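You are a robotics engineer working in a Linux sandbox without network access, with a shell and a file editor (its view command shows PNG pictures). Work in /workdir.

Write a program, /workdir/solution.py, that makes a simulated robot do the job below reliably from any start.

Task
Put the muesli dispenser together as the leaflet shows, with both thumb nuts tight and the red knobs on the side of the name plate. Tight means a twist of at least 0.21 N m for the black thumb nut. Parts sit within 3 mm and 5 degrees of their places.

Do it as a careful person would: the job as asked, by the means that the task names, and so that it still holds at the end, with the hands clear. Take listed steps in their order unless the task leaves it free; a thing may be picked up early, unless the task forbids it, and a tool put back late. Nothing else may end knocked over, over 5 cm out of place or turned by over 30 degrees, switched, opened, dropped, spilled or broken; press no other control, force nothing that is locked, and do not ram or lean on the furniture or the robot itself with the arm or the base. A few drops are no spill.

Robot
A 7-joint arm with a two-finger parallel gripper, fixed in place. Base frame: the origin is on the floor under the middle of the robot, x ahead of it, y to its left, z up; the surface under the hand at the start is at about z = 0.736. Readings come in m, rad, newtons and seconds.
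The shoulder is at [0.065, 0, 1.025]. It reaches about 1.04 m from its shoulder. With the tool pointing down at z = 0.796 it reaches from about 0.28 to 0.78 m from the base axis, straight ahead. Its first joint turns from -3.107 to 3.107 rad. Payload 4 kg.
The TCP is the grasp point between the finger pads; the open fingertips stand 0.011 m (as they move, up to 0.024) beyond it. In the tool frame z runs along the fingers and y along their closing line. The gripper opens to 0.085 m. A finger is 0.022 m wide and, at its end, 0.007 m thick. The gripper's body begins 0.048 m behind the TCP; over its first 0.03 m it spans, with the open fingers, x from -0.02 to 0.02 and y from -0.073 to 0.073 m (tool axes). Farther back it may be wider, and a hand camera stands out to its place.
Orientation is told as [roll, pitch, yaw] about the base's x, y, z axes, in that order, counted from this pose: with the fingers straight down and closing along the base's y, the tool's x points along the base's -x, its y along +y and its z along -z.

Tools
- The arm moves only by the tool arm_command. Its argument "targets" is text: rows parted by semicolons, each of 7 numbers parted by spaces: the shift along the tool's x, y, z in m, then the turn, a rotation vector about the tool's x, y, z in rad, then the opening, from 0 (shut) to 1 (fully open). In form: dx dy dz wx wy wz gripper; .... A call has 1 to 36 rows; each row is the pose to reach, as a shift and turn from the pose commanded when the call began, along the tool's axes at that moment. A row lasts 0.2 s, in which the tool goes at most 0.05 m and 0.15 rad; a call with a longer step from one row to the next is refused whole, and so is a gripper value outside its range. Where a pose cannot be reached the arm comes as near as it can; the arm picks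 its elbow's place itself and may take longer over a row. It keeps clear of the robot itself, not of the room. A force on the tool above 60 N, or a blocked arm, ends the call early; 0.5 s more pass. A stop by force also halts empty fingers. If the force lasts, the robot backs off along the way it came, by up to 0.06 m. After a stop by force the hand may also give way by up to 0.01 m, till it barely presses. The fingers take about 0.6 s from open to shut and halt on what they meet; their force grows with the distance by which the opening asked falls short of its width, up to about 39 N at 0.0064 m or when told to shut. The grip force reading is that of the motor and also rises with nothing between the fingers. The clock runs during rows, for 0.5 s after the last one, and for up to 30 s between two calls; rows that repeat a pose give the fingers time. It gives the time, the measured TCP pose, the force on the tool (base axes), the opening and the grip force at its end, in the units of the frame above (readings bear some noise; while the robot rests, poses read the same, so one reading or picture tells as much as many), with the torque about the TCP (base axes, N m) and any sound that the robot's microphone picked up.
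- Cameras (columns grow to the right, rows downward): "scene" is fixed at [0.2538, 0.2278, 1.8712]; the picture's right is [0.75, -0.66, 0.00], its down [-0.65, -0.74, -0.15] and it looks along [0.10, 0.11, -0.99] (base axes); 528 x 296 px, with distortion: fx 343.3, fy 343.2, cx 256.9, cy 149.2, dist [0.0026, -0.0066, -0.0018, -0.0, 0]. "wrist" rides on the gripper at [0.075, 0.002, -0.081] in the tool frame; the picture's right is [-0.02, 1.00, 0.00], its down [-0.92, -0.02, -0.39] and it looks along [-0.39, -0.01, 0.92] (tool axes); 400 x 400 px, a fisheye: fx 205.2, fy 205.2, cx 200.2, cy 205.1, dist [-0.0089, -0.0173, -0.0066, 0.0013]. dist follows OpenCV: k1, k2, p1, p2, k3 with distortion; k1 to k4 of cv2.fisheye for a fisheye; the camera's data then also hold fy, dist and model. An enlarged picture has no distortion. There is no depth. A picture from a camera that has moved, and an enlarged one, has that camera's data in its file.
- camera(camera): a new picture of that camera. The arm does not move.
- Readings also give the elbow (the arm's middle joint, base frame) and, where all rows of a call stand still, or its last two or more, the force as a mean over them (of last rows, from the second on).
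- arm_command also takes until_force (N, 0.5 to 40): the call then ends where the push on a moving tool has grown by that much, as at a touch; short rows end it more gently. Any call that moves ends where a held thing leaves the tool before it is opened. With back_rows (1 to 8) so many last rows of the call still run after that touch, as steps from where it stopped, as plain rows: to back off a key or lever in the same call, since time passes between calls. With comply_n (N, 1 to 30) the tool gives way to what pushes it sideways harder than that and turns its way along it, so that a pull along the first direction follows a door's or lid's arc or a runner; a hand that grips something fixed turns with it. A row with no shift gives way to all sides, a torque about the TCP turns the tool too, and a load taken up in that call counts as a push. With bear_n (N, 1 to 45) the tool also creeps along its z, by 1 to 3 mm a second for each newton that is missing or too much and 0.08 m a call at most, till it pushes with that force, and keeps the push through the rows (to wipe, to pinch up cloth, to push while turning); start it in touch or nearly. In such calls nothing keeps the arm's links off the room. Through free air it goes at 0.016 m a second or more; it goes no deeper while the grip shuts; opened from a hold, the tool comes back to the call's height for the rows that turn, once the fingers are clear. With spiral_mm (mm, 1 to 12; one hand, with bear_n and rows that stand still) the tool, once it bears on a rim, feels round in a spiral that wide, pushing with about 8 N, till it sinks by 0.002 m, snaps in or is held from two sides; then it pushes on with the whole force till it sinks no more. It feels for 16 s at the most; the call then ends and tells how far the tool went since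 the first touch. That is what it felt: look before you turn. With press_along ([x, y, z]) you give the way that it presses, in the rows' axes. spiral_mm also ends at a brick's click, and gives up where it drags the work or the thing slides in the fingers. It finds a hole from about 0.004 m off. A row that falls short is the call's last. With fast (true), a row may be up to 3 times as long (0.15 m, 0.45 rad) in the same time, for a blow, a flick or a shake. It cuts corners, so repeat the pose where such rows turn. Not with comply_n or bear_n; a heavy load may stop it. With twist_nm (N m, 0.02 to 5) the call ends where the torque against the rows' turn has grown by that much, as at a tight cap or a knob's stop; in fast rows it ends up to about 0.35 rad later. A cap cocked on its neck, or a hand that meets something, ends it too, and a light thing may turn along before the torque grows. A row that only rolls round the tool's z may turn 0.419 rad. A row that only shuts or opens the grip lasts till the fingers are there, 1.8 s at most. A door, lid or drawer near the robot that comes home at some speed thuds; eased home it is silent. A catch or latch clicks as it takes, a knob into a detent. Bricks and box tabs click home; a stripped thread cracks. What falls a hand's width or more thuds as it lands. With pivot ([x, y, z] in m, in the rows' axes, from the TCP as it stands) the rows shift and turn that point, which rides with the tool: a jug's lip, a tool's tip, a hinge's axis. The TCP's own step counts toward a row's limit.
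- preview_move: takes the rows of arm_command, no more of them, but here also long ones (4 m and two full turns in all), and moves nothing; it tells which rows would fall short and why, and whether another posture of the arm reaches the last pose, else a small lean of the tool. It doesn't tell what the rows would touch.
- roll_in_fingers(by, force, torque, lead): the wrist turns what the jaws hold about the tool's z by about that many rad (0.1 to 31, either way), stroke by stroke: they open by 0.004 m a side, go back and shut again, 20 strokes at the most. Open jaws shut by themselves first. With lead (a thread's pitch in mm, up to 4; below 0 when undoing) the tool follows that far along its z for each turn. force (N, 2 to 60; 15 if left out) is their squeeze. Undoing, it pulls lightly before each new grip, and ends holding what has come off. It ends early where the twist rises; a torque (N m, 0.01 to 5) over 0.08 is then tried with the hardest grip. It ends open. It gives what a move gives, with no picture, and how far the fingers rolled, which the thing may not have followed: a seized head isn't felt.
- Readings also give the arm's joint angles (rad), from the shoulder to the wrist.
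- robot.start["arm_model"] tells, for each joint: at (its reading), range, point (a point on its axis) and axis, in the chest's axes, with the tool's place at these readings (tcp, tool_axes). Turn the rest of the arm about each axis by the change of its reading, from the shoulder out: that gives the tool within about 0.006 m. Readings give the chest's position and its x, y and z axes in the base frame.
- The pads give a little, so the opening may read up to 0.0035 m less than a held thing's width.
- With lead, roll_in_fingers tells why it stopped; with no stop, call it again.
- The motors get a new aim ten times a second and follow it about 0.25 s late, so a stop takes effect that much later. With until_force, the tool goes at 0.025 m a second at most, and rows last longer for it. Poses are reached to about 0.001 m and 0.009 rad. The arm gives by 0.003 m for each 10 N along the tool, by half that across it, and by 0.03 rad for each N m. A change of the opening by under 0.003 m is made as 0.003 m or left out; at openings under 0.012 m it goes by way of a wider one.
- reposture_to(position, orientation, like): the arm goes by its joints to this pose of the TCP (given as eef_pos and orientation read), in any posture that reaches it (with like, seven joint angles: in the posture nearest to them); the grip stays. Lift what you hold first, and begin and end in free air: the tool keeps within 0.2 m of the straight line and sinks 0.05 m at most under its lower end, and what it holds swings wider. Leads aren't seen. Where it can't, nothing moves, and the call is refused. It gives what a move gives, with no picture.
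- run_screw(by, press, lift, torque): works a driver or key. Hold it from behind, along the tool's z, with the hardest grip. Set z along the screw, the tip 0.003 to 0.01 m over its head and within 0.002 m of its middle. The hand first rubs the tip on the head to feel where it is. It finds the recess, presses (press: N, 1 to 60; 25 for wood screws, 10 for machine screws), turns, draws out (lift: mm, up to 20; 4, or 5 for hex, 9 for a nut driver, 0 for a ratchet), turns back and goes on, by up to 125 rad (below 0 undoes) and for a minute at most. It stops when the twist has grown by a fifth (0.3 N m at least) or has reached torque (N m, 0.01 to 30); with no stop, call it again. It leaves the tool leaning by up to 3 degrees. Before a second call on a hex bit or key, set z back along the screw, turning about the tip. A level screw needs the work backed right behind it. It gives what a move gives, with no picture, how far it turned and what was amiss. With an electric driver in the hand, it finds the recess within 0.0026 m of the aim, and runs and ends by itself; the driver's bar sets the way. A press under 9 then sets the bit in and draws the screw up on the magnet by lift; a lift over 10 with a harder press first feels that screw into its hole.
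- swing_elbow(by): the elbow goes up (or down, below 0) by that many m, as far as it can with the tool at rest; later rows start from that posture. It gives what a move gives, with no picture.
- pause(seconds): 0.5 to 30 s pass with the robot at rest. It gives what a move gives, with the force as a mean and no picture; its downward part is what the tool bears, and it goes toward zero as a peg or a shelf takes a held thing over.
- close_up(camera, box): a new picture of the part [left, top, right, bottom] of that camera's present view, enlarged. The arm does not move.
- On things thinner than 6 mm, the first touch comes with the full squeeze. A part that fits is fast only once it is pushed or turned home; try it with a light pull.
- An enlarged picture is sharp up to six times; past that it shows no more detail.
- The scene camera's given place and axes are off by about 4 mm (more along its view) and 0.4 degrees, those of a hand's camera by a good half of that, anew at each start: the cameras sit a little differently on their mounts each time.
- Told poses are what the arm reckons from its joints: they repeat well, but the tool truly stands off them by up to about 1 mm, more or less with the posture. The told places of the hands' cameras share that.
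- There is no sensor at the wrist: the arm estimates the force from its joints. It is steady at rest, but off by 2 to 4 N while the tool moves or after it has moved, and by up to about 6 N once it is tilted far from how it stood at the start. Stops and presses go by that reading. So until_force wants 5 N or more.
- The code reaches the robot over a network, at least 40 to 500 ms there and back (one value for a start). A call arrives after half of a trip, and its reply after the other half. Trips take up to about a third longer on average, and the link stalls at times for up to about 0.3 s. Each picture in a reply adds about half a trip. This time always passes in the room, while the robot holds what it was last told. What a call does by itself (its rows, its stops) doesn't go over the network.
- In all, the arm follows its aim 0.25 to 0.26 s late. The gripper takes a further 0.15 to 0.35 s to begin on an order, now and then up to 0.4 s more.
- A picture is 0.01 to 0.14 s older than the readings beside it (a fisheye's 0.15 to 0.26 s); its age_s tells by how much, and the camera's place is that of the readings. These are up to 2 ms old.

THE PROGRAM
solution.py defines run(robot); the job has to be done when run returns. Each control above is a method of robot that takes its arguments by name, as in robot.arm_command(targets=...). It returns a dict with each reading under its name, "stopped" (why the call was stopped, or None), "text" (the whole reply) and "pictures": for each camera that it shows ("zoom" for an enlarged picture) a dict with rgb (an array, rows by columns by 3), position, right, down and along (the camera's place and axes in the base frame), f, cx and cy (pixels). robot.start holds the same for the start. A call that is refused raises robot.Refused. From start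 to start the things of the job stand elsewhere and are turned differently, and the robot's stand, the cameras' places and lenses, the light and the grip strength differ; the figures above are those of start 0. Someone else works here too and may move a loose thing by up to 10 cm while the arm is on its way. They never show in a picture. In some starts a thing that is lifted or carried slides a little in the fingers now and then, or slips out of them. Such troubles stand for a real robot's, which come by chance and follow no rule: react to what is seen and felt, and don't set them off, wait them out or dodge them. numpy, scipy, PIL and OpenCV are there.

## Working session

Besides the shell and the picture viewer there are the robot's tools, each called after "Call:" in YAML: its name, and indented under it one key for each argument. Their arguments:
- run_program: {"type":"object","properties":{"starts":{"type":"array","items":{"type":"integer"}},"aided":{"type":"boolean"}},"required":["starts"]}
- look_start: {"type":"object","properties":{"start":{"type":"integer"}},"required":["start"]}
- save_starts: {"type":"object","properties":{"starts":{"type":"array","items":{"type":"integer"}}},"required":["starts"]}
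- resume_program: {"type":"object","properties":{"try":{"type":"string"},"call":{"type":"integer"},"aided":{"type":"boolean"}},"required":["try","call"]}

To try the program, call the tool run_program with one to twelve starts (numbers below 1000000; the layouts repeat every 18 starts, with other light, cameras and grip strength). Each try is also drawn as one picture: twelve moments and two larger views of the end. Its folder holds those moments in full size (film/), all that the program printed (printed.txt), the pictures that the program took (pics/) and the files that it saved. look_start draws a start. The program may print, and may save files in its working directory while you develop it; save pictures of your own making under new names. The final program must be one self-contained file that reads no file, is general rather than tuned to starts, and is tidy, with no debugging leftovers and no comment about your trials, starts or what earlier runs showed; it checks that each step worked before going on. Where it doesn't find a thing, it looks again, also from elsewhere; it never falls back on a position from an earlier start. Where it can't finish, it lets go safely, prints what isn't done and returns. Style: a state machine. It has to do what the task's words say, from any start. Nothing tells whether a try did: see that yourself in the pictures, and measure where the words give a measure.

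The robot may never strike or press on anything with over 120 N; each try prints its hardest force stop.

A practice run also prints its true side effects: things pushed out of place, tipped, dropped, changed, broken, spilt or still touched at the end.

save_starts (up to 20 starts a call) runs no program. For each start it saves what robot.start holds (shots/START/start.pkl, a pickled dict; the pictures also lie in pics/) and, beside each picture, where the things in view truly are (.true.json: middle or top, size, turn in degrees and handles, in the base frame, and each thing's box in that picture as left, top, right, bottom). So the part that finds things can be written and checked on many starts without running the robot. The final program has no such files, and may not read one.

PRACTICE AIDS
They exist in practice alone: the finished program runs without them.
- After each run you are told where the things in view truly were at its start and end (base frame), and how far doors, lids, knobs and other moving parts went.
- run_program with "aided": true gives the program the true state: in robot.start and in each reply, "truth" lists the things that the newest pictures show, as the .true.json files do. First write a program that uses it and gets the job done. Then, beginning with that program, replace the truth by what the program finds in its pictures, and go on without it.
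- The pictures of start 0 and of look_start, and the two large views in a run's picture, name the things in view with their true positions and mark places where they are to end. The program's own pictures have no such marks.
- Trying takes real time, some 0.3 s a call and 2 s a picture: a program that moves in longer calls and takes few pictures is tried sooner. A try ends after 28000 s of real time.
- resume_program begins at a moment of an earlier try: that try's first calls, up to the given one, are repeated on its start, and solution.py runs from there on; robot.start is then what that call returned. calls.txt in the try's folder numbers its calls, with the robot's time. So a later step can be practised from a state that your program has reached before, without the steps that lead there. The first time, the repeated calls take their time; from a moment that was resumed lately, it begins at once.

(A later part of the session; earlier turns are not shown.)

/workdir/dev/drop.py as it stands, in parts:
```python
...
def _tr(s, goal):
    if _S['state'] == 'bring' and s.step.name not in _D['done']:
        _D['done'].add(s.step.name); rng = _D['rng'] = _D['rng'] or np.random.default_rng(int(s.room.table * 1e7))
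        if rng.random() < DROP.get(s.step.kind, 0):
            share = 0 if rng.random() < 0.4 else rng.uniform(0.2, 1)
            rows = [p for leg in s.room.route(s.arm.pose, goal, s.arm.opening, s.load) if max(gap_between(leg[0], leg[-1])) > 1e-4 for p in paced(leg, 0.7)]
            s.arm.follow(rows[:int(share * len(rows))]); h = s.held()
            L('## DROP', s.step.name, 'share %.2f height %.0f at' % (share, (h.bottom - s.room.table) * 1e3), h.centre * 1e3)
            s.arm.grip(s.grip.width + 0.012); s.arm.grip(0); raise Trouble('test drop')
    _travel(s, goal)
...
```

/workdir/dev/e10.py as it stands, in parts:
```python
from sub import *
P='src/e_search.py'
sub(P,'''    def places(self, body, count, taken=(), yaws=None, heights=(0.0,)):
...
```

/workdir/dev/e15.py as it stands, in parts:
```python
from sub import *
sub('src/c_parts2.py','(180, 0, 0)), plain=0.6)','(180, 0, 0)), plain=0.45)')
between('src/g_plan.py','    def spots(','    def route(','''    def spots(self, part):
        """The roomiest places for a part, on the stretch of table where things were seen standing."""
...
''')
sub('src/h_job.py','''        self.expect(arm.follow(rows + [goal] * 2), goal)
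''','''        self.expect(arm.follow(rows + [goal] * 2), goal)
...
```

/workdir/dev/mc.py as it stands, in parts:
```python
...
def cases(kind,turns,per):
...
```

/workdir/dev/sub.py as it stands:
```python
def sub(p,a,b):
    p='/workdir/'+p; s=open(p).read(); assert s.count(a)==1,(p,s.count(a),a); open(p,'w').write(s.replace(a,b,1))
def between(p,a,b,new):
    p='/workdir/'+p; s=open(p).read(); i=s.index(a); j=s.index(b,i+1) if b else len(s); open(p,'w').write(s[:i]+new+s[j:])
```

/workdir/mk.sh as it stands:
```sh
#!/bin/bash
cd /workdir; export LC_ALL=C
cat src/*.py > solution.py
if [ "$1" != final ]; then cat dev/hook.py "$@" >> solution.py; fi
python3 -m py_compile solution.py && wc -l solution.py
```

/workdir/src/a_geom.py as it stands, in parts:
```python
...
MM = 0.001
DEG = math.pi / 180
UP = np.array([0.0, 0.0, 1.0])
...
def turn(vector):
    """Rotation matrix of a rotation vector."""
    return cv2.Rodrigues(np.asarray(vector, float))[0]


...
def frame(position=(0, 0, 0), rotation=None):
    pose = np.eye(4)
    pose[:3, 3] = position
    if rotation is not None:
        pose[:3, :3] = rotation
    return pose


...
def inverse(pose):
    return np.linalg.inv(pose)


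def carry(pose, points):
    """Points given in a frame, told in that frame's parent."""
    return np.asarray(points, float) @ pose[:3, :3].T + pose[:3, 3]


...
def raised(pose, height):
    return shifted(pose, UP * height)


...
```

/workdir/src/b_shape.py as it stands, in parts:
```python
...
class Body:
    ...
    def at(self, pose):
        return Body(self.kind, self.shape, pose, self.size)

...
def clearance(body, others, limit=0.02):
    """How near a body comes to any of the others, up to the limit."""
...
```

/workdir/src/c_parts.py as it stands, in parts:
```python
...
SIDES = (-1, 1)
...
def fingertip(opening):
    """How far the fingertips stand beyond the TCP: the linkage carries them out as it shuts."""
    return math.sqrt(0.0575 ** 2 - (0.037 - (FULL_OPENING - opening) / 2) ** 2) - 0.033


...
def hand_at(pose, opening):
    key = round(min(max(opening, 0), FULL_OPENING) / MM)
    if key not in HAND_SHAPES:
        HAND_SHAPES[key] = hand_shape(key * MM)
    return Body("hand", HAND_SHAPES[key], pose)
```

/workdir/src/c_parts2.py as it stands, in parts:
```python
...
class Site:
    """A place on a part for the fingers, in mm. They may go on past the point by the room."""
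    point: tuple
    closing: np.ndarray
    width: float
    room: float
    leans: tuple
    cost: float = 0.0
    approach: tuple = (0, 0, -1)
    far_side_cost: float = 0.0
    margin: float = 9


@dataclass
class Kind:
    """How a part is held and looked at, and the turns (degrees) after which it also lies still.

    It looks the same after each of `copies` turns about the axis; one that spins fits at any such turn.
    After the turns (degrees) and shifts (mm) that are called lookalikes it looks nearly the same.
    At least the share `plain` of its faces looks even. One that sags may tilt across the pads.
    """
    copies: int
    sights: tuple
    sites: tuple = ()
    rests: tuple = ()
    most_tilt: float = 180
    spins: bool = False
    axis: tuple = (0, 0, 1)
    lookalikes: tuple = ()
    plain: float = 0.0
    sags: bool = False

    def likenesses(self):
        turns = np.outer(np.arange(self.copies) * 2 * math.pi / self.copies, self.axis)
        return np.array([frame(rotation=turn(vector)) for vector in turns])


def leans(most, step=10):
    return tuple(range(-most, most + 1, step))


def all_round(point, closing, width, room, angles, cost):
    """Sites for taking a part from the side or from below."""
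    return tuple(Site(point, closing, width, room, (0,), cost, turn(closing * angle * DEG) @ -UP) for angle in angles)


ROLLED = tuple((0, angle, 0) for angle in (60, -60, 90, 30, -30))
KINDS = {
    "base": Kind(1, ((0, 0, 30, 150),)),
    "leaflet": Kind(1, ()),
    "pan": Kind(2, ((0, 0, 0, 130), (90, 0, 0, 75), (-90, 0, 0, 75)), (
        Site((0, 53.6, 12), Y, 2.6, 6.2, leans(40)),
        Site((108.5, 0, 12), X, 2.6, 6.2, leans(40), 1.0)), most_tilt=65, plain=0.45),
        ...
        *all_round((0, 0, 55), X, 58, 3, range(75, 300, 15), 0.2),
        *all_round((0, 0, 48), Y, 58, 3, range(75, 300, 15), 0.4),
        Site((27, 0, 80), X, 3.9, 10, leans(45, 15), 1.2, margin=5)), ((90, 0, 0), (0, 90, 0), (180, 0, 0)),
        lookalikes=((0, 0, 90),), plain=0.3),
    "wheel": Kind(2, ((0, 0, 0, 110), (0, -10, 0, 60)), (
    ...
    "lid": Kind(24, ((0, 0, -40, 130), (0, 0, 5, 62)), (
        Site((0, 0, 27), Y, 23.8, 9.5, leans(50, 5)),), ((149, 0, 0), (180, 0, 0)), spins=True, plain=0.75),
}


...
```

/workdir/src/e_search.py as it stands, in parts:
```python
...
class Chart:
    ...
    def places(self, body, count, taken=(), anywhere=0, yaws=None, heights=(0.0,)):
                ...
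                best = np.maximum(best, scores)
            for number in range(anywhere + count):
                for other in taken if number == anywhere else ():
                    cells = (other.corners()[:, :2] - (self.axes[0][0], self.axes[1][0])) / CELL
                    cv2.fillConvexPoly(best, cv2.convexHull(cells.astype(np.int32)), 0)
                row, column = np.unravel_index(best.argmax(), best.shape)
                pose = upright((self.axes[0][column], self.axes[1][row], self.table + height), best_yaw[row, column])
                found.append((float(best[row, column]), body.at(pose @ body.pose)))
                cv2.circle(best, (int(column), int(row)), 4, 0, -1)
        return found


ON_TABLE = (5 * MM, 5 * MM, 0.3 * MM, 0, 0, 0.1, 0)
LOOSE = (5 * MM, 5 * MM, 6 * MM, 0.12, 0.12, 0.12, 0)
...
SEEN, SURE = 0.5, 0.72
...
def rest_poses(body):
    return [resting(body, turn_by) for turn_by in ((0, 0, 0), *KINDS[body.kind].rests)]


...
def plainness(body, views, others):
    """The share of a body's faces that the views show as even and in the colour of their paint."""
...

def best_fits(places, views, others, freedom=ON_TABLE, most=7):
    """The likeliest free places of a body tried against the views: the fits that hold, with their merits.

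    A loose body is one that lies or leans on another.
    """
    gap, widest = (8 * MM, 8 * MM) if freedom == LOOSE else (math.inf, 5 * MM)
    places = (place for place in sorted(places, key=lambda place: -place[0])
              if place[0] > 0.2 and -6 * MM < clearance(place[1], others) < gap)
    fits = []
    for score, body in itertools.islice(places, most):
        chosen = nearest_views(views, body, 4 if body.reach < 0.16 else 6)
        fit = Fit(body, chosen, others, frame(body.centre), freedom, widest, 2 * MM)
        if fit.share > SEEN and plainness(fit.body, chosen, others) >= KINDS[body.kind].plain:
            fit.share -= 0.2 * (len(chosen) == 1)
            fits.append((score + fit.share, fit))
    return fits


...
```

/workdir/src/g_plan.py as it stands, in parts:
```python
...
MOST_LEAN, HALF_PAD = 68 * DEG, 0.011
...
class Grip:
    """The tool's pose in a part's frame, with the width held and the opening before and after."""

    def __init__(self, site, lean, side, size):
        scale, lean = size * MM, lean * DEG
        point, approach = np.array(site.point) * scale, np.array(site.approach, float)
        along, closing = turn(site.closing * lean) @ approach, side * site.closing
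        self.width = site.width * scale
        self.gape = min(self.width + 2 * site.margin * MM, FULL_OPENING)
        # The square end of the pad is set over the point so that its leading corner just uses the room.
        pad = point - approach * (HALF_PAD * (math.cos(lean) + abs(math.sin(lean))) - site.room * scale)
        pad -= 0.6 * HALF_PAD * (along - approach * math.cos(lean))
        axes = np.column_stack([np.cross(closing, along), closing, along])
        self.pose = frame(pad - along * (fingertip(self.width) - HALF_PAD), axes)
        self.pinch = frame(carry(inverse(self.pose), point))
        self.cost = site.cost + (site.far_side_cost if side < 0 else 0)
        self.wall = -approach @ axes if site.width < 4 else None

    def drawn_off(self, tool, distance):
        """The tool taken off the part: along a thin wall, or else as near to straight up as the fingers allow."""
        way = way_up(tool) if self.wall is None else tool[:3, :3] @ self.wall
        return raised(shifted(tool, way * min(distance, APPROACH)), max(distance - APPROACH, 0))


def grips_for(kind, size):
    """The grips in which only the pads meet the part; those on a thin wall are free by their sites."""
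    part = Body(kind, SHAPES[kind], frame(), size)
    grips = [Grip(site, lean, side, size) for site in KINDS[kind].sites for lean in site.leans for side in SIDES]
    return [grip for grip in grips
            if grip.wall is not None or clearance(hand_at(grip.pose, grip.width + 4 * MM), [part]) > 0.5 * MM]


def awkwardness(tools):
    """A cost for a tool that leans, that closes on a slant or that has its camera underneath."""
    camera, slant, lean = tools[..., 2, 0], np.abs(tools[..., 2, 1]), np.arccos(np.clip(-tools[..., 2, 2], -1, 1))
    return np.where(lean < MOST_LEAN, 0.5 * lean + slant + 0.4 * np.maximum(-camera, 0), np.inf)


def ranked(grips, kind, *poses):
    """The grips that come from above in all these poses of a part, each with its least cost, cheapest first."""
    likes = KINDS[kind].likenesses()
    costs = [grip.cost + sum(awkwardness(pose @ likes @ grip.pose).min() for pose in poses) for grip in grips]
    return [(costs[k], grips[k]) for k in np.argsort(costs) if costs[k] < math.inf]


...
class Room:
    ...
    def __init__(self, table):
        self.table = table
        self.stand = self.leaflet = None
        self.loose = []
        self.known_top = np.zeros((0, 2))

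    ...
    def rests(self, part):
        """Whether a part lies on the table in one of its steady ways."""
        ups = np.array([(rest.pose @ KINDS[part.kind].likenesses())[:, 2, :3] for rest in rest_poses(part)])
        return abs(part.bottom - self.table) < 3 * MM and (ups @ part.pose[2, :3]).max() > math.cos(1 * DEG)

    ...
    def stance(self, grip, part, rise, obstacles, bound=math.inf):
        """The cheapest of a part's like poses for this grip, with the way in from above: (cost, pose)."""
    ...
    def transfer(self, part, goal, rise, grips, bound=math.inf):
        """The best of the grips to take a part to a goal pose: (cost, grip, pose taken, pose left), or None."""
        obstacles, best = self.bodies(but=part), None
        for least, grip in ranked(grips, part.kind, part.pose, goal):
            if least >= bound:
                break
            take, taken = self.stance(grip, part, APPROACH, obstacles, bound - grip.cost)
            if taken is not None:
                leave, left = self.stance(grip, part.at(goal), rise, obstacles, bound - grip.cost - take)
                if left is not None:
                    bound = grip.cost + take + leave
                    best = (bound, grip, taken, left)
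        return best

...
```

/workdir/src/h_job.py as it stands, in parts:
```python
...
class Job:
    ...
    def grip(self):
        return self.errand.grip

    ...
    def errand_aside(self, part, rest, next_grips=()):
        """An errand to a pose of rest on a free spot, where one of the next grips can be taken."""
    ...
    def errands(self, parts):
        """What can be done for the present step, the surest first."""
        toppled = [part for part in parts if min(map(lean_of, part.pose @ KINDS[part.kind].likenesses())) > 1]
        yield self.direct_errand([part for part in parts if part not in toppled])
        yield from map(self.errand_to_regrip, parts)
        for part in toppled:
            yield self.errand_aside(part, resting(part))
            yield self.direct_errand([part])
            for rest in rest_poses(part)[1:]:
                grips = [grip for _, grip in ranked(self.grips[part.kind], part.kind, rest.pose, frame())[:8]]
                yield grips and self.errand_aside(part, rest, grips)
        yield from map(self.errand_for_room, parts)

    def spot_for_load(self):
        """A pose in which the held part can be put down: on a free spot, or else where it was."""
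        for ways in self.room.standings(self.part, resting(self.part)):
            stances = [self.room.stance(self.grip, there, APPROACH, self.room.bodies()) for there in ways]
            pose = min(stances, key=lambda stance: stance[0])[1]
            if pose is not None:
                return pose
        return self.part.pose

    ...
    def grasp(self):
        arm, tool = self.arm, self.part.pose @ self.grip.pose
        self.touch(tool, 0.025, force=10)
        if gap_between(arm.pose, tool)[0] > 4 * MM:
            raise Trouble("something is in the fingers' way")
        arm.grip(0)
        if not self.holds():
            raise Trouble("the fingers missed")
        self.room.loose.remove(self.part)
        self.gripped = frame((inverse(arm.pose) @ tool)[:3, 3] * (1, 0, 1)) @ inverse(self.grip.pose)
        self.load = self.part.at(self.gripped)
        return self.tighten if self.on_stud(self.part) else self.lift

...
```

```bash
cd /workdir/dev && cat > e16.py <<'E'
from sub import *
sub('src/e_search.py','(int(column), int(row)), 4, 0, -1)','(int(column), int(row)), 4 + 3 * max(number - anywhere - 1, 0), 0, -1)')
between('src/e_search.py','def best_fits(','    fits = []','''def propped(body, others, table):
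    """Whether a body lies on one of the others, or leans on one with its foot on the table."""
    if body.bottom < table + 0.02:
        return clearance(body, others) < 8 * MM
    return any(clearance(body.at(raised(body.pose, -drop * MM)), others) < 1 * MM for drop in (4, 8, 12))


def best_fits(places, views, others, freedom=ON_TABLE, most=7):
    """The likeliest free places of a body tried against the views: the fits that hold, with their merits."""
    widest = 8 * MM if freedom == LOOSE else 5 * MM
    table = min([other.bottom for other in others], default=0)
    places = (place for place in sorted(places, key=lambda place: -place[0])
              if place[0] > 0.2 and clearance(place[1], others) > -6 * MM
              and (freedom != LOOSE or propped(place[1], others, table)))
''')
sub('src/e_search.py','''        if fit.share > SEEN and plainness(fit.body, chosen, others) >= KINDS[body.kind].plain:
''','''        sunk = freedom == LOOSE and fit.body.bottom < table - 5 * MM
        if fit.share > SEEN and not sunk and plainness(fit.body, chosen, others) >= KINDS[body.kind].plain:
''')
sub('src/c_parts2.py','''        *all_round((0, 0, 48), Y, 58, 3, range(75, 300, 15), 0.4),
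''','''        *all_round((0, 0, 48), Y, 58, 3, range(75, 300, 15), 0.4),
        *(site for z in (42, 76) for axis in (X, Y) for site in all_round((0, 0, z), axis, 58, 0, range(40, 330, 14), 0.9)),
''')
E
python3 e16.py; cat > mc2.py <<'E'
from mc import *
for kind in sys.argv[2:]:
    c=Counter(); t0=time.time()
    for name,step,tb,j,part in cases(kind,KINDS[kind].rests[:3],int(sys.argv[1])):
        seq=''; keep=[(b,b.pose) for b in j.room.loose]
        for _ in range(5):
            e=next(filter(None,j.errands([part])),None)
            seq+='X' if not e else 'D' if e.spot is None else 'r' if e.part is not part else 'u' if min(map(lean_of,e.spot@KINDS[kind].likenesses()))<0.1 else 'o'
            if seq[-1] in 'XD': break
            e.part.pose=e.spot
        for b,p in keep: b.pose=p
        c[tb,seq+('' if seq[-1]=='D' else name[-3:])]+=1
    print(kind,' '.join('%s:%s=%d'%(''.join(str(k[0]).split()),k[1],v) for k,v in sorted(c.items())),'t%.0f'%(time.time()-t0),flush=True)
E
timeout 570 python3 mc2.py 3 chute hopper wheel > ../tmp/a.txt & timeout 570 python3 mc2.py 2 nut; wait; cat ../tmp/a.txt
```

```text
nut (90,0,0):X133=1 (90,0,0):ouD=10 (90,0,0):rouD=1 (90,0,0):uD=5 (180,0,0):X131=1 (180,0,0):X142=1 (180,0,0):ouD=14 (180,0,0):rouD=1 t145
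chute (0,90,0):D=2 (0,90,0):ouD=8 (0,90,0):uD=8 (90,0,0):X108=1 (90,0,0):X109=2 (90,0,0):ouD=7 (90,0,0):uD=6 (180,0,0):X116=1 (180,0,0):X135=1 (180,0,0):X136=1 (180,0,0):ouD=14 t138
hopper (62.4,0,0):X116=1 (62.4,0,0):X137=1 (62.4,0,0):ouD=4 (62.4,0,0):uD=15 (90,0,0):ouD=4 (90,0,0):rouD=1 (90,0,0):uD=12 (180,0,0):ouD=13 t103
wheel (0,-60,0):ouD=8 (0,-60,0):uD=15 (0,60,0):ouD=3 (0,60,0):rouD=1 (0,60,0):uD=11 (0,90,0):ouD=2 (0,90,0):uD=11 t178
```

```bash
cd /workdir/dev && cat > e17.py <<'E'
from sub import *
sub('src/c_parts2.py','''They may go on past the point by the room."""''','''They may go on past the point by the room.

    Fingers that come on a slant (degrees) tip the part as they shut.
    """''')
sub('src/c_parts2.py','''    margin: float = 9
''','''    margin: float = 9
    slants: tuple = (0,)
''')
between('src/c_parts2.py','def all_round(','ROLLED =','''def all_round(point, closing, width, room, angles, cost, **more):
    """Sites for taking a part from the side or from below."""
    return [Site(point, closing, width, room, (0,), cost, turn(closing * angle * DEG) @ -UP, **more) for angle in angles]


''')
sub('src/c_parts2.py','''        Site((27, 0, 80), X, 3.9''','''        *all_round((0, 0, 55), X, 58, 0, (90, 270), 2.5, margin=14, slants=(-24, -12, 12, 24)),
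        *all_round((0, 0, 45), Y, 58, 0, (90, 270), 2.5, margin=14, slants=(-24, -12, 12, 24)),
        Site((27, 0, 80), X, 3.9''')
sub('src/c_parts2.py','''leans(50, 5)),), ((149, 0, 0), (180, 0, 0)), spins=True, plain=0.75),''','''leans(50, 5)),
        Site((0, 38, 6), UP, 12.5, 8, leans(20), 1.5, -Y, margin=6, slants=(0, -25, 25))),
        ((149, 0, 0), (180, 0, 0), (28, 0, 0)), spins=True, plain=0.75),''')
sub('src/c_parts2.py','after which it also lies still.','after which it may also be left.')
sub('src/g_plan.py','def __init__(self, site, lean, side, size):','def __init__(self, site, lean, slant, side, size):')
sub('src/g_plan.py','''        self.pose = frame(pad - along * (fingertip(self.width) - HALF_PAD), axes)
        self.pinch = frame(carry(inverse(self.pose), point))
''','''        self.shut = frame(pad - along * (fingertip(self.width) - HALF_PAD), axes)
        self.pinch = frame(carry(inverse(self.shut), point))
        self.pose = self.shut @ self.pinch @ frame(rotation=turn(X * slant * DEG)) @ inverse(self.pinch)
''')
sub('src/g_plan.py','site.cost + (site.far_side_cost if side < 0 else 0)','site.cost + (site.far_side_cost if side < 0 else 0) + 0.03 * abs(slant)')
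sub('src/g_plan.py','''    grips = [Grip(site, lean, side, size) for site in KINDS[kind].sites for lean in site.leans for side in SIDES]
''','''    grips = [Grip(site, *way, size) for site in KINDS[kind].sites for way in itertools.product(site.leans, site.slants, SIDES)]
''')
sub('src/g_plan.py','clearance(hand_at(grip.pose, grip.width + 4 * MM)','clearance(hand_at(grip.shut, grip.width + 4 * MM)')
sub('src/g_plan.py',"""The tool's pose in a part's frame, with the width held and the opening before and after.""","""The tool's pose in a part's frame before and after it shuts, the width held and the opening to come with.""")
sub('src/h_job.py','@ inverse(self.grip.pose)\n','@ inverse(self.grip.shut)\n')
sub('src/h_job.py','''        yield from map(self.errand_for_room, parts)
''','''        yield from map(self.errand_for_room, parts)
        yield from (self.errand_aside(part, rest) for part in parts for rest in rest_poses(part))
''')
sub('dev/drop.py','rng.uniform(0.2, 1)','rng.uniform(0.2, 0.85)')
E
python3 e17.py; sed -i 's/KINDS\[kind\].rests\[:3\]/KINDS[kind].rests[:2 if kind=="lid" else 3]/' mc2.py; timeout 570 python3 mc2.py 3 chute > ../tmp/a.txt & timeout 570 python3 mc2.py 2 lid nut; wait; cat ../tmp/a.txt
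```

```text
lid (149,0,0):X111=1 (149,0,0):X133=1 (149,0,0):X136=2 (149,0,0):oD=5 (149,0,0):ooD=4 (149,0,0):ooooo116=1 (149,0,0):ooooo133=1 (149,0,0):ooooo142=1 (149,0,0):ooooo143=1 (180,0,0):ooD=17 t429
chute (0,90,0):D=2 (0,90,0):ouD=8 (0,90,0):uD=8 (90,0,0):X109=1 (90,0,0):ouD=9 (90,0,0):uD=6 (180,0,0):oouD=3 (180,0,0):ouD=14 t184
```

```bash
cd /workdir/dev && cat > e18.py <<'E'
from sub import *
sub('src/g_plan.py','''        self.shut = frame(pad - along * (fingertip(self.width) - HALF_PAD), axes)
        self.pinch = frame(carry(inverse(self.shut), point))
        self.pose = self.shut @ self.pinch @ frame(rotation=turn(X * slant * DEG)) @ inverse(self.pinch)
''','''        square = frame(pad - along * (fingertip(self.width) - HALF_PAD), axes)
        self.pinch = frame(carry(inverse(square), point))
        self.pose = square @ self.pinch @ frame(rotation=turn(X * slant * DEG)) @ inverse(self.pinch)
        self.shut = Grip(site, lean / DEG, 0, side, size) if slant else self
''')
sub('src/g_plan.py',"""The tool's pose in a part's frame before and after it shuts, the width held and the opening to come with.""","""The tool's pose in a part's frame, with the width held and the opening before and after.

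    Once shut, a grip has no slant.
    """)
sub('src/g_plan.py','hand_at(grip.shut,','hand_at(grip.shut.pose,')
sub('src/h_job.py','inverse(self.grip.shut)','inverse(self.grip.shut.pose)')
sub('src/g_plan.py','''sum(awkwardness(pose @ likes @ grip.pose).min() for pose in poses) for grip in grips]''','''sum(awkwardness(pose @ likes @ hold.pose).min() for pose, hold in zip(poses, (grip, grip.shut)))
             for grip in grips]''')
sub('src/g_plan.py','in all these poses of a part, each','where a part is taken and where it is left, each')
sub('src/g_plan.py','self.stance(grip, part.at(goal), rise,','self.stance(grip.shut, part.at(goal), rise,')
sub('src/h_job.py','self.room.stance(self.grip, there,','self.room.stance(self.grip.shut, there,')
E
python3 e18.py; cd ..; ./mk.sh; cd dev; (timeout 1500 python3 mc2.py 2 lid > ../tmp/a.txt 2>&1 &) ; sleep 1
```

```text
2395 solution.py
```

Call:
run_program:
  starts: [162,163,164,165,166,168,169,170,173,174,177,178]
  aided: true

```text
start 162: the program ran to its end; ended at 1876 s after 1500 calls; force stops 0; side effects: none; picture: runs/020_start162/film.png
truly, at the start (base frame, m): muesli dispenser base middle [0.434, 0.416, 0.81], turned -33.0 degrees; crumb pan middle [0.097, 0.465, 0.745], turned -49.0 degrees; wire grate middle [0.521, 0.098, 0.752], turned -58.0 degrees; dispenser deck middle [0.334, 0.282, 0.741], turned 160.0 degrees; portion chute middle [0.324, 0.624, 0.781], turned -127.0 degrees; paddle wheel middle [0.055, 0.697, 0.754], turned -166.0 degrees; muesli hopper middle [0.216, 0.684, 0.804], turned -48.0 degrees; muesli hopper lid middle [0.201, 0.55, 0.754], turned -2.0 degrees; portion chute middle [0.683, 0.059, 0.781], turned -175.0 degrees; paddle wheel middle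 [0.56, 0.211, 0.754], turned -144.0 degrees; muesli hopper middle [0.8, 0.356, 0.804], turned 71.0 degrees; muesli hopper lid middle [0.727, 0.189, 0.754], turned 24.0 degrees; black thumb nut middle [0.154, 0.764, 0.744], turned 10.0 degrees; black thumb nut middle [0.446, 0.047, 0.744], turned -69.0 degrees
truly, at the end (base frame, m): muesli dispenser base middle [0.434, 0.416, 0.81], turned -33.0 degrees; crumb pan middle [0.097, 0.465, 0.745], turned -49.0 degrees; wire grate middle [0.521, 0.098, 0.752], turned -58.0 degrees; dispenser deck middle [0.334, 0.282, 0.741], turned 160.0 degrees; portion chute middle [0.324, 0.624, 0.781], turned -127.0 degrees; paddle wheel middle [0.055, 0.697, 0.754], turned -166.0 degrees; muesli hopper middle [0.216, 0.684, 0.804], turned -48.0 degrees; muesli hopper lid middle [0.201, 0.55, 0.754], turned -2.0 degrees; portion chute middle [0.683, 0.059, 0.781], turned -175.0 degrees; paddle wheel middle [0.56, 0.211, 0.754], turned -144.0 degrees; muesli hopper middle [0.8, 0.356, 0.804], turned 71.0 degrees; muesli hopper lid middle [0.727, 0.189, 0.754], turned 24.0 degrees; black thumb nut middle [0.154, 0.764, 0.744], turned 10.0 degrees; black thumb nut middle [0.446, 0.047, 0.744], turned -69.0 degrees; muesli dispenser leaflet middle [0.627, 0.625, 0.871], turned -43.0 degrees
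    stopped = self.note(self.robot.arm_command(targets=targets, **options))
                        ~~~~~~~~~~~~~~~~~~~~~~^^^^^^^^^^^^^^^^^^^^^^^^^^^^
  File "solution.py", line 2315, in g
    if _S['calls'] > MOST_CALLS: raise _Stop()
                                 ^^^^^^^^^^^^^
<run_path>._Stop

start 163: the program ran to its end; ended at 1479 s after 726 calls; force stops 0; side effects: none; picture: runs/020_start163/film.png
truly, at the start (base frame, m): muesli dispenser base middle [0.602, 0.315, 0.819], turned 31.0 degrees; crumb pan middle [0.231, 0.412, 0.756], turned -56.0 degrees; wire grate middle [0.694, -0.062, 0.762], turned -51.0 degrees; dispenser deck middle [0.411, 0.195, 0.752], turned -49.0 degrees; portion chute middle [0.421, 0.425, 0.791], turned -147.0 degrees; paddle wheel middle [0.076, 0.602, 0.765], turned -68.0 degrees; muesli hopper middle [0.472, 0.543, 0.813], turned -89.0 degrees; muesli hopper lid middle [0.322, 0.548, 0.764], turned -147.0 degrees; portion chute middle [0.806, 0.276, 0.791], turned -70.0 degrees; paddle wheel middle [0.772, 0.078, 0.765], turned -52.0 degrees; muesli hopper middle [0.877, 0.143, 0.813], turned 96.0 degrees; muesli hopper lid middle [0.674, 0.177, 0.764], turned -36.0 degrees; black thumb nut middle [0.185, 0.645, 0.755], turned 96.0 degrees; black thumb nut middle [0.577, 0.061, 0.755], turned 110.0 degrees
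truly, at the end (base frame, m): muesli dispenser base middle [0.602, 0.315, 0.819], turned 31.0 degrees; crumb pan middle [0.602, 0.314, 0.769], turned -149.0 degrees; wire grate middle [0.602, 0.315, 0.78], turned -149.0 degrees; dispenser deck middle [0.603, 0.315, 0.879], turned 31.0 degrees; portion chute middle [0.554, 0.286, 0.901], turned 30.0 degrees; paddle wheel middle [0.658, 0.332, 0.909], turned 30.0 degrees; muesli hopper middle [0.555, 0.287, 1.001], turned -134.0 degrees; muesli hopper lid middle [0.651, 0.345, 1.077], turned -150.0 degrees; portion chute middle [0.652, 0.344, 0.901], turned -150.0 degrees; paddle wheel middle [0.561, 0.274, 0.909], turned 30.0 degrees; muesli hopper middle [0.651, 0.345, 1.001], turned 106.0 degrees; muesli hopper lid middle [0.555, 0.288, 1.077], turned -22.0 degrees; black thumb nut middle [0.716, 0.382, 0.892], turned -16.0 degrees; black thumb nut middle [0.488, 0.247, 0.892], turned 90.0 degrees
grasp: the fingers missed
The dispenser is put together.

start 164: the program ran to its end; ended at 1269 s after 606 calls; force stops 0; side effects: none; picture: runs/020_start164/film.png
truly, at the start (base frame, m): muesli dispenser base middle [0.57, 0.037, 0.813], turned -103.0 degrees; crumb pan middle [0.45, 0.321, 0.751], turned -105.0 degrees; wire grate middle [0.371, -0.254, 0.758], turned -86.0 degrees; dispenser deck middle [0.418, 0.037, 0.747], turned -95.0 degrees; portion chute middle [0.716, 0.033, 0.785], turned 5.0 degrees; paddle wheel middle [0.574, 0.387, 0.76], turned 5.0 degrees; muesli hopper middle [0.716, 0.23, 0.808], turned 161.0 degrees; muesli hopper lid middle [0.589, 0.253, 0.76], turned -108.0 degrees; portion chute middle [0.709, -0.137, 0.785], turned -140.0 degrees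; paddle wheel middle [0.597, -0.507, 0.76], turned 113.0 degrees; muesli hopper middle [0.641, -0.252, 0.808], turned -115.0 degrees; muesli hopper lid middle [0.484, -0.258, 0.76], turned 11.0 degrees; black thumb nut middle [0.713, 0.399, 0.75], turned 121.0 degrees; black thumb nut middle [0.529, -0.377, 0.75], turned 56.0 degrees
truly, at the end (base frame, m): muesli dispenser base middle [0.57, 0.038, 0.813], turned -103.0 degrees; crumb pan middle [0.569, 0.037, 0.764], turned -103.0 degrees; wire grate middle [0.57, 0.037, 0.775], turned 77.0 degrees; dispenser deck middle [0.57, 0.037, 0.872], turned -103.0 degrees; portion chute middle [0.557, -0.017, 0.893], turned 77.0 degrees; paddle wheel middle [0.57, 0.093, 0.902], turned -103.0 degrees; muesli hopper middle [0.558, -0.018, 0.991], turned 178.0 degrees; muesli hopper lid middle [0.558, -0.018, 1.066], turned -150.0 degrees; portion chute middle [0.583, 0.091, 0.893], turned -103.0 degrees; paddle wheel middle [0.545, -0.013, 0.902], turned -103.0 degrees; muesli hopper middle [0.582, 0.091, 0.991], turned -82.0 degrees; muesli hopper lid middle [0.583, 0.091, 1.066], turned 46.0 degrees; black thumb nut middle [0.541, -0.089, 0.884], turned -3.0 degrees; black thumb nut middle [0.598, 0.164, 0.884], turned 37.0 degrees
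The dispenser is put together.

start 165: the program ran to its end; ended at 1258 s after 633 calls; force stops 0; side effects: none; picture: runs/020_start165/film.png
truly, at the start (base frame, m): muesli dispenser base middle [0.636, 0.243, 0.819], turned -86.0 degrees; crumb pan middle [0.286, 0.353, 0.757], turned -66.0 degrees; wire grate middle [0.568, -0.138, 0.764], turned -57.0 degrees; dispenser deck middle [0.465, 0.116, 0.754], turned -77.0 degrees; portion chute middle [0.248, 0.616, 0.791], turned -79.0 degrees; paddle wheel middle [0.527, 0.494, 0.766], turned 39.0 degrees; muesli hopper middle [0.434, 0.697, 0.813], turned 120.0 degrees; muesli hopper lid middle [0.425, 0.428, 0.766], turned -61.0 degrees; portion chute middle [0.688, -0.244, 0.791], turned 43.0 degrees; paddle wheel middle [0.731, -0.144, 0.766], turned -33.0 degrees; muesli hopper middle [0.815, 0.105, 0.813], turned -50.0 degrees; muesli hopper lid middle [0.919, -0.18, 0.766], turned 179.0 degrees; black thumb nut middle [0.443, 0.569, 0.756], turned 117.0 degrees; black thumb nut middle [0.669, 0.011, 0.756], turned 69.0 degrees
truly, at the end (base frame, m): muesli dispenser base middle [0.636, 0.243, 0.819], turned -85.0 degrees; crumb pan middle [0.636, 0.243, 0.771], turned -86.0 degrees; wire grate middle [0.635, 0.243, 0.781], turned -86.0 degrees; dispenser deck middle [0.636, 0.243, 0.877], turned -85.0 degrees; portion chute middle [0.641, 0.188, 0.898], turned 95.0 degrees; paddle wheel middle [0.628, 0.187, 0.906], turned -85.0 degrees; muesli hopper middle [0.642, 0.188, 0.994], turned 97.0 degrees; muesli hopper lid middle [0.634, 0.298, 1.068], turned -82.0 degrees; portion chute middle [0.632, 0.297, 0.898], turned 95.0 degrees; paddle wheel middle [0.62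, 0.296, 0.906], turned -85.0 degrees; muesli hopper middle [0.633, 0.297, 0.994], turned -32.0 degrees; muesli hopper lid middle [0.642, 0.188, 1.068], turned -149.0 degrees; black thumb nut middle [0.646, 0.115, 0.889], turned -18.0 degrees; black thumb nut middle [0.626, 0.37, 0.889], turned -22.0 degrees
lift: stopped in row 6: the held thing left the tool; the commanded pose is now the measured one
The dispenser is put together.

start 166: the program ran to its end; ended at 1448 s after 616 calls; force stops 0; side effects: none; picture: runs/020_start166/film.png
truly, at the start (base frame, m): muesli dispenser base middle [0.46, -0.241, 0.816], turned -97.0 degrees; crumb pan middle [0.354, 0.087, 0.754], turned -109.0 degrees; wire grate middle [0.261, -0.562, 0.761], turned -99.0 degrees; dispenser deck middle [0.307, -0.195, 0.751], turned 78.0 degrees; portion chute middle [0.607, -0.19, 0.788], turned -176.0 degrees; paddle wheel middle [0.509, 0.279, 0.763], turned -169.0 degrees; muesli hopper middle [0.667, 0.062, 0.81], turned -14.0 degrees; muesli hopper lid middle [0.498, 0.029, 0.763], turned 71.0 degrees; portion chute middle [0.595, -0.347, 0.788], turned 138.0 degrees; paddle wheel middle [0.397, -0.606, 0.763], turned -97.0 degrees; muesli hopper middle [0.456, -0.722, 0.81], turned 61.0 degrees; muesli hopper lid middle [0.425, -0.472, 0.763], turned -105.0 degrees; black thumb nut middle [0.613, -0.064, 0.753], turned -6.0 degrees; black thumb nut middle [0.554, -0.518, 0.753], turned -136.0 degrees
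truly, at the end (base frame, m): muesli dispenser base middle [0.459, -0.241, 0.816], turned -97.0 degrees; crumb pan middle [0.459, -0.242, 0.768], turned 84.0 degrees; wire grate middle [0.459, -0.241, 0.778], turned -96.0 degrees; dispenser deck middle [0.458, -0.241, 0.874], turned 83.0 degrees; portion chute middle [0.466, -0.187, 0.895], turned -97.0 degrees; paddle wheel middle [0.439, -0.293, 0.903], turned -97.0 degrees; muesli hopper middle [0.465, -0.187, 0.991], turned -51.0 degrees; muesli hopper lid middle [0.465, -0.188, 1.065], turned 53.0 degrees; portion chute middle [0.452, -0.296, 0.895], turned 83.0 degrees; paddle wheel middle [0.453, -0.185, 0.903], turned -97.0 degrees; muesli hopper middle [0.452, -0.296, 0.991], turned 89.0 degrees; muesli hopper lid middle [0.452, -0.295, 1.065], turned -91.0 degrees; black thumb nut middle [0.474, -0.115, 0.886], turned -83.0 degrees; black thumb nut middle [0.443, -0.368, 0.886], turned -178.0 degrees
The dispenser is put together.

start 168: the program ran to its end; ended at 1316 s after 664 calls; force stops 0; side effects: none; picture: runs/020_start168/film.png
truly, at the start (base frame, m): muesli dispenser base middle [0.487, 0.25, 0.819], turned -62.0 degrees; crumb pan middle [0.145, 0.415, 0.757], turned -56.0 degrees; wire grate middle [0.634, -0.143, 0.763], turned -45.0 degrees; dispenser deck middle [0.358, 0.12, 0.753], turned -45.0 degrees; portion chute middle [0.585, 0.377, 0.791], turned 67.0 degrees; paddle wheel middle [0.544, 0.457, 0.766], turned 122.0 degrees; muesli hopper middle [0.393, 0.573, 0.813], turned -56.0 degrees; muesli hopper lid middle [0.316, 0.457, 0.765], turned -50.0 degrees; portion chute middle [0.824, -0.172, 0.791], turned -125.0 degrees; paddle wheel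 middle [0.728, 0.22, 0.766], turned -107.0 degrees; muesli hopper middle [0.873, -0.012, 0.813], turned -122.0 degrees; muesli hopper lid middle [0.601, 0.044, 0.765], turned -44.0 degrees; black thumb nut middle [0.184, 0.526, 0.756], turned 148.0 degrees; black thumb nut middle [0.505, -0.064, 0.756], turned 170.0 degrees
truly, at the end (base frame, m): muesli dispenser base middle [0.486, 0.25, 0.819], turned -62.0 degrees; crumb pan middle [0.486, 0.249, 0.77], turned -62.0 degrees; wire grate middle [0.486, 0.25, 0.781], turned -62.0 degrees; dispenser deck middle [0.486, 0.249, 0.876], turned -62.0 degrees; portion chute middle [0.461, 0.298, 0.897], turned 118.0 degrees; paddle wheel middle [0.501, 0.195, 0.906], turned -62.0 degrees; muesli hopper middle [0.461, 0.299, 0.994], turned -74.0 degrees; muesli hopper lid middle [0.461, 0.299, 1.068], turned -68.0 degrees; portion chute middle [0.512, 0.201, 0.897], turned -61.0 degrees; paddle wheel middle [0.449, 0.292, 0.906], turned -61.0 degrees; muesli hopper middle [0.513, 0.201, 0.994], turned -107.0 degrees; muesli hopper lid middle [0.513, 0.201, 1.068], turned -13.0 degrees; black thumb nut middle [0.546, 0.136, 0.889], turned 169.0 degrees; black thumb nut middle [0.426, 0.363, 0.889], turned -66.0 degrees
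approach: the deck is not where it was
bring: stopped in row 7: the held thing left the tool; the commanded pose is now the measured one
The dispenser is put together.

start 169: the program ran to its end; ended at 1260 s after 634 calls; force stops 0; side effects: none; picture: runs/020_start169/film.png
truly, at the start (base frame, m): muesli dispenser base middle [0.475, -0.234, 0.801], turned 80.0 degrees; crumb pan middle [0.347, 0.096, 0.741], turned -100.0 degrees; wire grate middle [0.275, -0.458, 0.748], turned -89.0 degrees; dispenser deck middle [0.321, -0.196, 0.738], turned -100.0 degrees; portion chute middle [0.67, -0.033, 0.775], turned -22.0 degrees; paddle wheel middle [0.477, 0.206, 0.75], turned 75.0 degrees; muesli hopper middle [0.743, 0.065, 0.796], turned 45.0 degrees; muesli hopper lid middle [0.554, 0.06, 0.75], turned -102.0 degrees; portion chute middle [0.579, -0.47, 0.775], turned 179.0 degrees; paddle wheel middle [0.359, -0.649, 0.75], turned 3.0 degrees; muesli hopper middle [0.539, -0.636, 0.796], turned 131.0 degrees; muesli hopper lid middle [0.422, -0.482, 0.75], turned -102.0 degrees; black thumb nut middle [0.716, 0.178, 0.74], turned 178.0 degrees; black thumb nut middle [0.68, -0.526, 0.74], turned 173.0 degrees
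truly, at the end (base frame, m): muesli dispenser base middle [0.475, -0.234, 0.801], turned 80.0 degrees; crumb pan middle [0.475, -0.234, 0.754], turned 80.0 degrees; wire grate middle [0.475, -0.235, 0.764], turned 80.0 degrees; dispenser deck middle [0.475, -0.234, 0.858], turned -100.0 degrees; portion chute middle [0.485, -0.181, 0.878], turned -100.0 degrees; paddle wheel middle [0.479, -0.29, 0.886], turned 80.0 degrees; muesli hopper middle [0.465, -0.288, 0.972], turned 21.0 degrees; muesli hopper lid middle [0.465, -0.287, 1.044], turned -155.0 degrees; portion chute middle [0.466, -0.287, 0.878], turned -100.0 degrees; paddle wheel middle [0.498, -0.183, 0.886], turned 80.0 degrees; muesli hopper middle [0.485, -0.182, 0.972], turned 133.0 degrees; muesli hopper lid middle [0.484, -0.182, 1.044], turned -81.0 degrees; black thumb nut middle [0.453, -0.357, 0.87], turned -119.0 degrees; black thumb nut middle [0.497, -0.111, 0.87], turned 60.0 degrees
approach: the grate is not where it was
The dispenser is put together.

start 170: the program ran to its end; ended at 1427 s after 714 calls; force stops 0; side effects: none; picture: runs/020_start170/film.png
truly, at the start (base frame, m): muesli dispenser base middle [0.522, 0.229, 0.809], turned -45.0 degrees; crumb pan middle [0.233, 0.308, 0.748], turned -43.0 degrees; wire grate middle [0.615, -0.05, 0.755], turned 102.0 degrees; dispenser deck middle [0.4, 0.105, 0.745], turned 138.0 degrees; portion chute middle [0.632, 0.35, 0.782], turned 100.0 degrees; paddle wheel middle [0.235, 0.483, 0.757], turned -49.0 degrees; muesli hopper middle [0.266, 0.626, 0.803], turned -128.0 degrees; muesli hopper lid middle [0.386, 0.457, 0.757], turned -39.0 degrees; portion chute middle [0.703, 0.226, 0.782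], turned -73.0 degrees; paddle wheel middle [0.754, -0.196, 0.757], turned 85.0 degrees; muesli hopper middle [0.928, -0.05, 0.803], turned -33.0 degrees; muesli hopper lid middle [0.79, 0.09, 0.757], turned -63.0 degrees; black thumb nut middle [0.481, 0.625, 0.748], turned -139.0 degrees; black thumb nut middle [0.745, -0.02, 0.748], turned -90.0 degrees
truly, at the end (base frame, m): muesli dispenser base middle [0.522, 0.228, 0.809], turned -45.0 degrees; crumb pan middle [0.523, 0.228, 0.762], turned 135.0 degrees; wire grate middle [0.524, 0.229, 0.772], turned 135.0 degrees; dispenser deck middle [0.522, 0.228, 0.866], turned 135.0 degrees; portion chute middle [0.56, 0.19, 0.886], turned 135.0 degrees; paddle wheel middle [0.475, 0.257, 0.895], turned -45.0 degrees; muesli hopper middle [0.484, 0.266, 0.981], turned -159.0 degrees; muesli hopper lid middle [0.483, 0.267, 1.054], turned -65.0 degrees; portion chute middle [0.484, 0.266, 0.886], turned -45.0 degrees; paddle wheel middle [0.551, 0.182, 0.895], turned -45.0 degrees; muesli hopper middle [0.559, 0.189, 0.981], turned 2.0 degrees; muesli hopper lid middle [0.56, 0.189, 1.054], turned -47.0 degrees; black thumb nut middle [0.611, 0.139, 0.878], turned 180.0 degrees; black thumb nut middle [0.433, 0.317, 0.878], turned -67.0 degrees
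bring: stopped in row 5: the held thing left the tool; the commanded pose is now the measured one
bring: stopped in row 5: the held thing left the tool; the commanded pose is now the measured one
bring: stopped in row 6: the held thing left the tool; the commanded pose is now the measured one
The dispenser is put together.

start 173: the program ran to its end; ended at 1602 s after 681 calls; force stops 0; side effects: none; picture: runs/020_start173/film.png
truly, at the start (base frame, m): muesli dispenser base middle [0.575, 0.112, 0.802], turned -62.0 degrees; crumb pan middle [0.304, 0.278, 0.741], turned -65.0 degrees; wire grate middle [0.577, -0.237, 0.748], turned -61.0 degrees; dispenser deck middle [0.46, 0.039, 0.738], turned -67.0 degrees; portion chute middle [0.358, 0.459, 0.775], turned 178.0 degrees; paddle wheel middle [0.489, 0.639, 0.75], turned 17.0 degrees; muesli hopper middle [0.529, 0.444, 0.796], turned 90.0 degrees; muesli hopper lid middle [0.426, 0.306, 0.75], turned -64.0 degrees; portion chute middle [0.694, 0.189, 0.775], turned -81.0 degrees; paddle wheel middle [0.842, -0.184, 0.75], turned 111.0 degrees; muesli hopper middle [0.979, -0.093, 0.796], turned -10.0 degrees; muesli hopper lid middle [0.686, -0.066, 0.75], turned -180.0 degrees; black thumb nut middle [0.304, 0.54, 0.74], turned -55.0 degrees; black thumb nut middle [0.745, -0.217, 0.74], turned -10.0 degrees
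truly, at the end (base frame, m): muesli dispenser base middle [0.575, 0.112, 0.802], turned -62.0 degrees; crumb pan middle [0.575, 0.112, 0.754], turned 118.0 degrees; wire grate middle [0.574, 0.109, 0.765], turned -62.0 degrees; dispenser deck middle [0.574, 0.112, 0.859], turned -62.0 degrees; portion chute middle [0.55, 0.159, 0.879], turned 118.0 degrees; paddle wheel middle [0.589, 0.059, 0.888], turned -62.0 degrees; muesli hopper middle [0.55, 0.159, 0.974], turned 60.0 degrees; muesli hopper lid middle [0.55, 0.159, 1.047], turned -90.0 degrees; portion chute middle [0.6, 0.064, 0.879], turned -62.0 degrees; paddle wheel middle [0.538, 0.154, 0.888], turned -62.0 degrees; muesli hopper middle [0.601, 0.063, 0.974], turned 116.0 degrees; muesli hopper lid middle [0.601, 0.063, 1.047], turned -166.0 degrees; black thumb nut middle [0.516, 0.223, 0.871], turned 55.0 degrees; black thumb nut middle [0.633, 0.0, 0.871], turned 85.0 degrees
bring: stopped in row 7: the held thing left the tool; the commanded pose is now the measured one
bring: stopped in row 5: the held thing left the tool; the commanded pose is now the measured one
The dispenser is put together.

start 174: the program ran to its end; ended at 1366 s after 640 calls; force stops 0; side effects: none; picture: runs/020_start174/film.png
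truly, at the start (base frame, m): muesli dispenser base middle [0.457, 0.333, 0.809], turned -47.0 degrees; crumb pan middle [0.126, 0.493, 0.746], turned -69.0 degrees; wire grate middle [0.472, 0.014, 0.753], turned -53.0 degrees; dispenser deck middle [0.297, 0.257, 0.742], turned -41.0 degrees; portion chute middle [0.283, 0.533, 0.781], turned 26.0 degrees; paddle wheel middle [0.286, 0.618, 0.755], turned 135.0 degrees; muesli hopper middle [0.388, 0.643, 0.803], turned 38.0 degrees; muesli hopper lid middle [0.138, 0.705, 0.755], turned 41.0 degrees; portion chute middle [0.724, 0.207, 0.781], turned -13.0 degrees; paddle wheel middle [0.657, -0.016, 0.755], turned 134.0 degrees; muesli hopper middle [0.79, 0.093, 0.803], turned -153.0 degrees; muesli hopper lid middle [0.608, 0.134, 0.755], turned 0.0 degrees; black thumb nut middle [0.676, -0.157, 0.745], turned 89.0 degrees
truly, at the end (base frame, m): muesli dispenser base middle [0.457, 0.333, 0.809], turned -47.0 degrees; crumb pan middle [0.458, 0.333, 0.759], turned 133.0 degrees; wire grate middle [0.458, 0.334, 0.77], turned 132.0 degrees; dispenser deck middle [0.457, 0.333, 0.868], turned -47.0 degrees; portion chute middle [0.419, 0.374, 0.89], turned -47.0 degrees; paddle wheel middle [0.486, 0.282, 0.898], turned -47.0 degrees; muesli hopper middle [0.42, 0.374, 0.989], turned -56.0 degrees; muesli hopper lid middle [0.497, 0.291, 1.065], turned -20.0 degrees; portion chute middle [0.495, 0.292, 0.89], turned -47.0 degrees; paddle wheel middle [0.41, 0.365, 0.898], turned -47.0 degrees; muesli hopper middle [0.497, 0.292, 0.989], turned -110.0 degrees; muesli hopper lid middle [0.42, 0.374, 1.065], turned 29.0 degrees; black thumb nut middle [0.546, 0.237, 0.881], turned 97.0 degrees; black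 thumb nut middle [0.367, 0.429, 0.881], turned -76.0 degrees
approach: the deck is not where it was
The dispenser is put together.

start 177: the program ran to its end; ended at 1233 s after 602 calls; force stops 0; side effects: none; picture: runs/020_start177/film.png
truly, at the start (base frame, m): muesli dispenser base middle [0.38, 0.429, 0.807], turned -36.0 degrees; crumb pan middle [0.007, 0.512, 0.747], turned -44.0 degrees; wire grate middle [0.591, 0.033, 0.754], turned 131.0 degrees; dispenser deck middle [0.255, 0.287, 0.743], turned 137.0 degrees; portion chute middle [0.363, 0.636, 0.781], turned 85.0 degrees; paddle wheel middle [-0.111, 0.678, 0.756], turned -4.0 degrees; muesli hopper middle [0.127, 0.805, 0.802], turned 122.0 degrees; muesli hopper lid middle [0.178, 0.626, 0.755], turned -144.0 degrees; portion chute middle [0.468, 0.505, 0.781], turned -39.0 degrees; paddle wheel middle [0.739, 0.136, 0.756], turned -127.0 degrees; muesli hopper middle [0.726, 0.354, 0.802], turned -23.0 degrees; muesli hopper lid middle [0.498, 0.201, 0.755], turned -65.0 degrees; black thumb nut middle [0.092, 0.645, 0.746], turned 125.0 degrees; black thumb nut middle [0.408, 0.147, 0.746], turned 48.0 degrees
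truly, at the end (base frame, m): muesli dispenser base middle [0.38, 0.429, 0.807], turned -36.0 degrees; crumb pan middle [0.38, 0.428, 0.76], turned 144.0 degrees; wire grate middle [0.38, 0.429, 0.77], turned 144.0 degrees; dispenser deck middle [0.379, 0.428, 0.864], turned 144.0 degrees; portion chute middle [0.423, 0.396, 0.884], turned 144.0 degrees; paddle wheel middle [0.329, 0.45, 0.893], turned -36.0 degrees; muesli hopper middle [0.422, 0.396, 0.979], turned 105.0 degrees; muesli hopper lid middle [0.423, 0.395, 1.051], turned -176.0 degrees; portion chute middle [0.337, 0.46, 0.884], turned -36.0 degrees; paddle wheel middle [0.415, 0.387, 0.893], turned -36.0 degrees; muesli hopper middle [0.336, 0.461, 0.979], turned -15.0 degrees; muesli hopper lid middle [0.336, 0.462, 1.051], turned -41.0 degrees; black thumb nut middle [0.279, 0.503, 0.876], turned -74.0 degrees; black thumb nut middle [0.48, 0.355, 0.876], turned -74.0 degrees
approach: the pan is not where it was
The dispenser is put together.

start 178: the program ran to its end; ended at 1350 s after 648 calls; force stops 0; side effects: none; picture: runs/020_start178/film.png
truly, at the start (base frame, m): muesli dispenser base middle [0.375, 0.383, 0.801], turned -43.0 degrees; crumb pan middle [0.067, 0.449, 0.741], turned 155.0 degrees; wire grate middle [0.569, 0.036, 0.747], turned -40.0 degrees; dispenser deck middle [0.28, 0.273, 0.737], turned -39.0 degrees; portion chute middle [-0.055, 0.564, 0.774], turned 28.0 degrees; paddle wheel middle [0.315, 0.666, 0.75], turned 87.0 degrees; muesli hopper middle [0.196, 0.737, 0.795], turned 19.0 degrees; muesli hopper lid middle [0.235, 0.546, 0.749], turned -28.0 degrees; portion chute middle [0.5, 0.502, 0.774], turned -137.0 degrees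; paddle wheel middle [0.845, 0.191, 0.75], turned 49.0 degrees; muesli hopper middle [0.721, 0.088, 0.795], turned -144.0 degrees; muesli hopper lid middle [0.557, 0.197, 0.749], turned -57.0 degrees; black thumb nut middle [0.138, 0.627, 0.74], turned 52.0 degrees; black thumb nut middle [0.434, 0.108, 0.74], turned -85.0 degrees
truly, at the end (base frame, m): muesli dispenser base middle [0.374, 0.383, 0.801], turned -42.0 degrees; crumb pan middle [0.374, 0.382, 0.754], turned 138.0 degrees; wire grate middle [0.374, 0.383, 0.764], turned -42.0 degrees; dispenser deck middle [0.375, 0.382, 0.857], turned -42.0 degrees; portion chute middle [0.335, 0.417, 0.877], turned -42.0 degrees; paddle wheel middle [0.326, 0.408, 0.886], turned -42.0 degrees; muesli hopper middle [0.414, 0.347, 0.972], turned 7.0 degrees; muesli hopper lid middle [0.335, 0.418, 1.044], turned -52.0 degrees; portion chute middle [0.415, 0.346, 0.877], turned 138.0 degrees; paddle wheel middle [0.406, 0.338, 0.886], turned -43.0 degrees; muesli hopper middle [0.334, 0.418, 0.972], turned -97.0 degrees; muesli hopper lid middle [0.415, 0.348, 1.044], turned -23.0 degrees; black thumb nut middle [0.281, 0.466, 0.869], turned 118.0 degrees; black thumb nut middle [0.466, 0.299, 0.869], turned 19.0 degrees
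The dispenser is put together.
```

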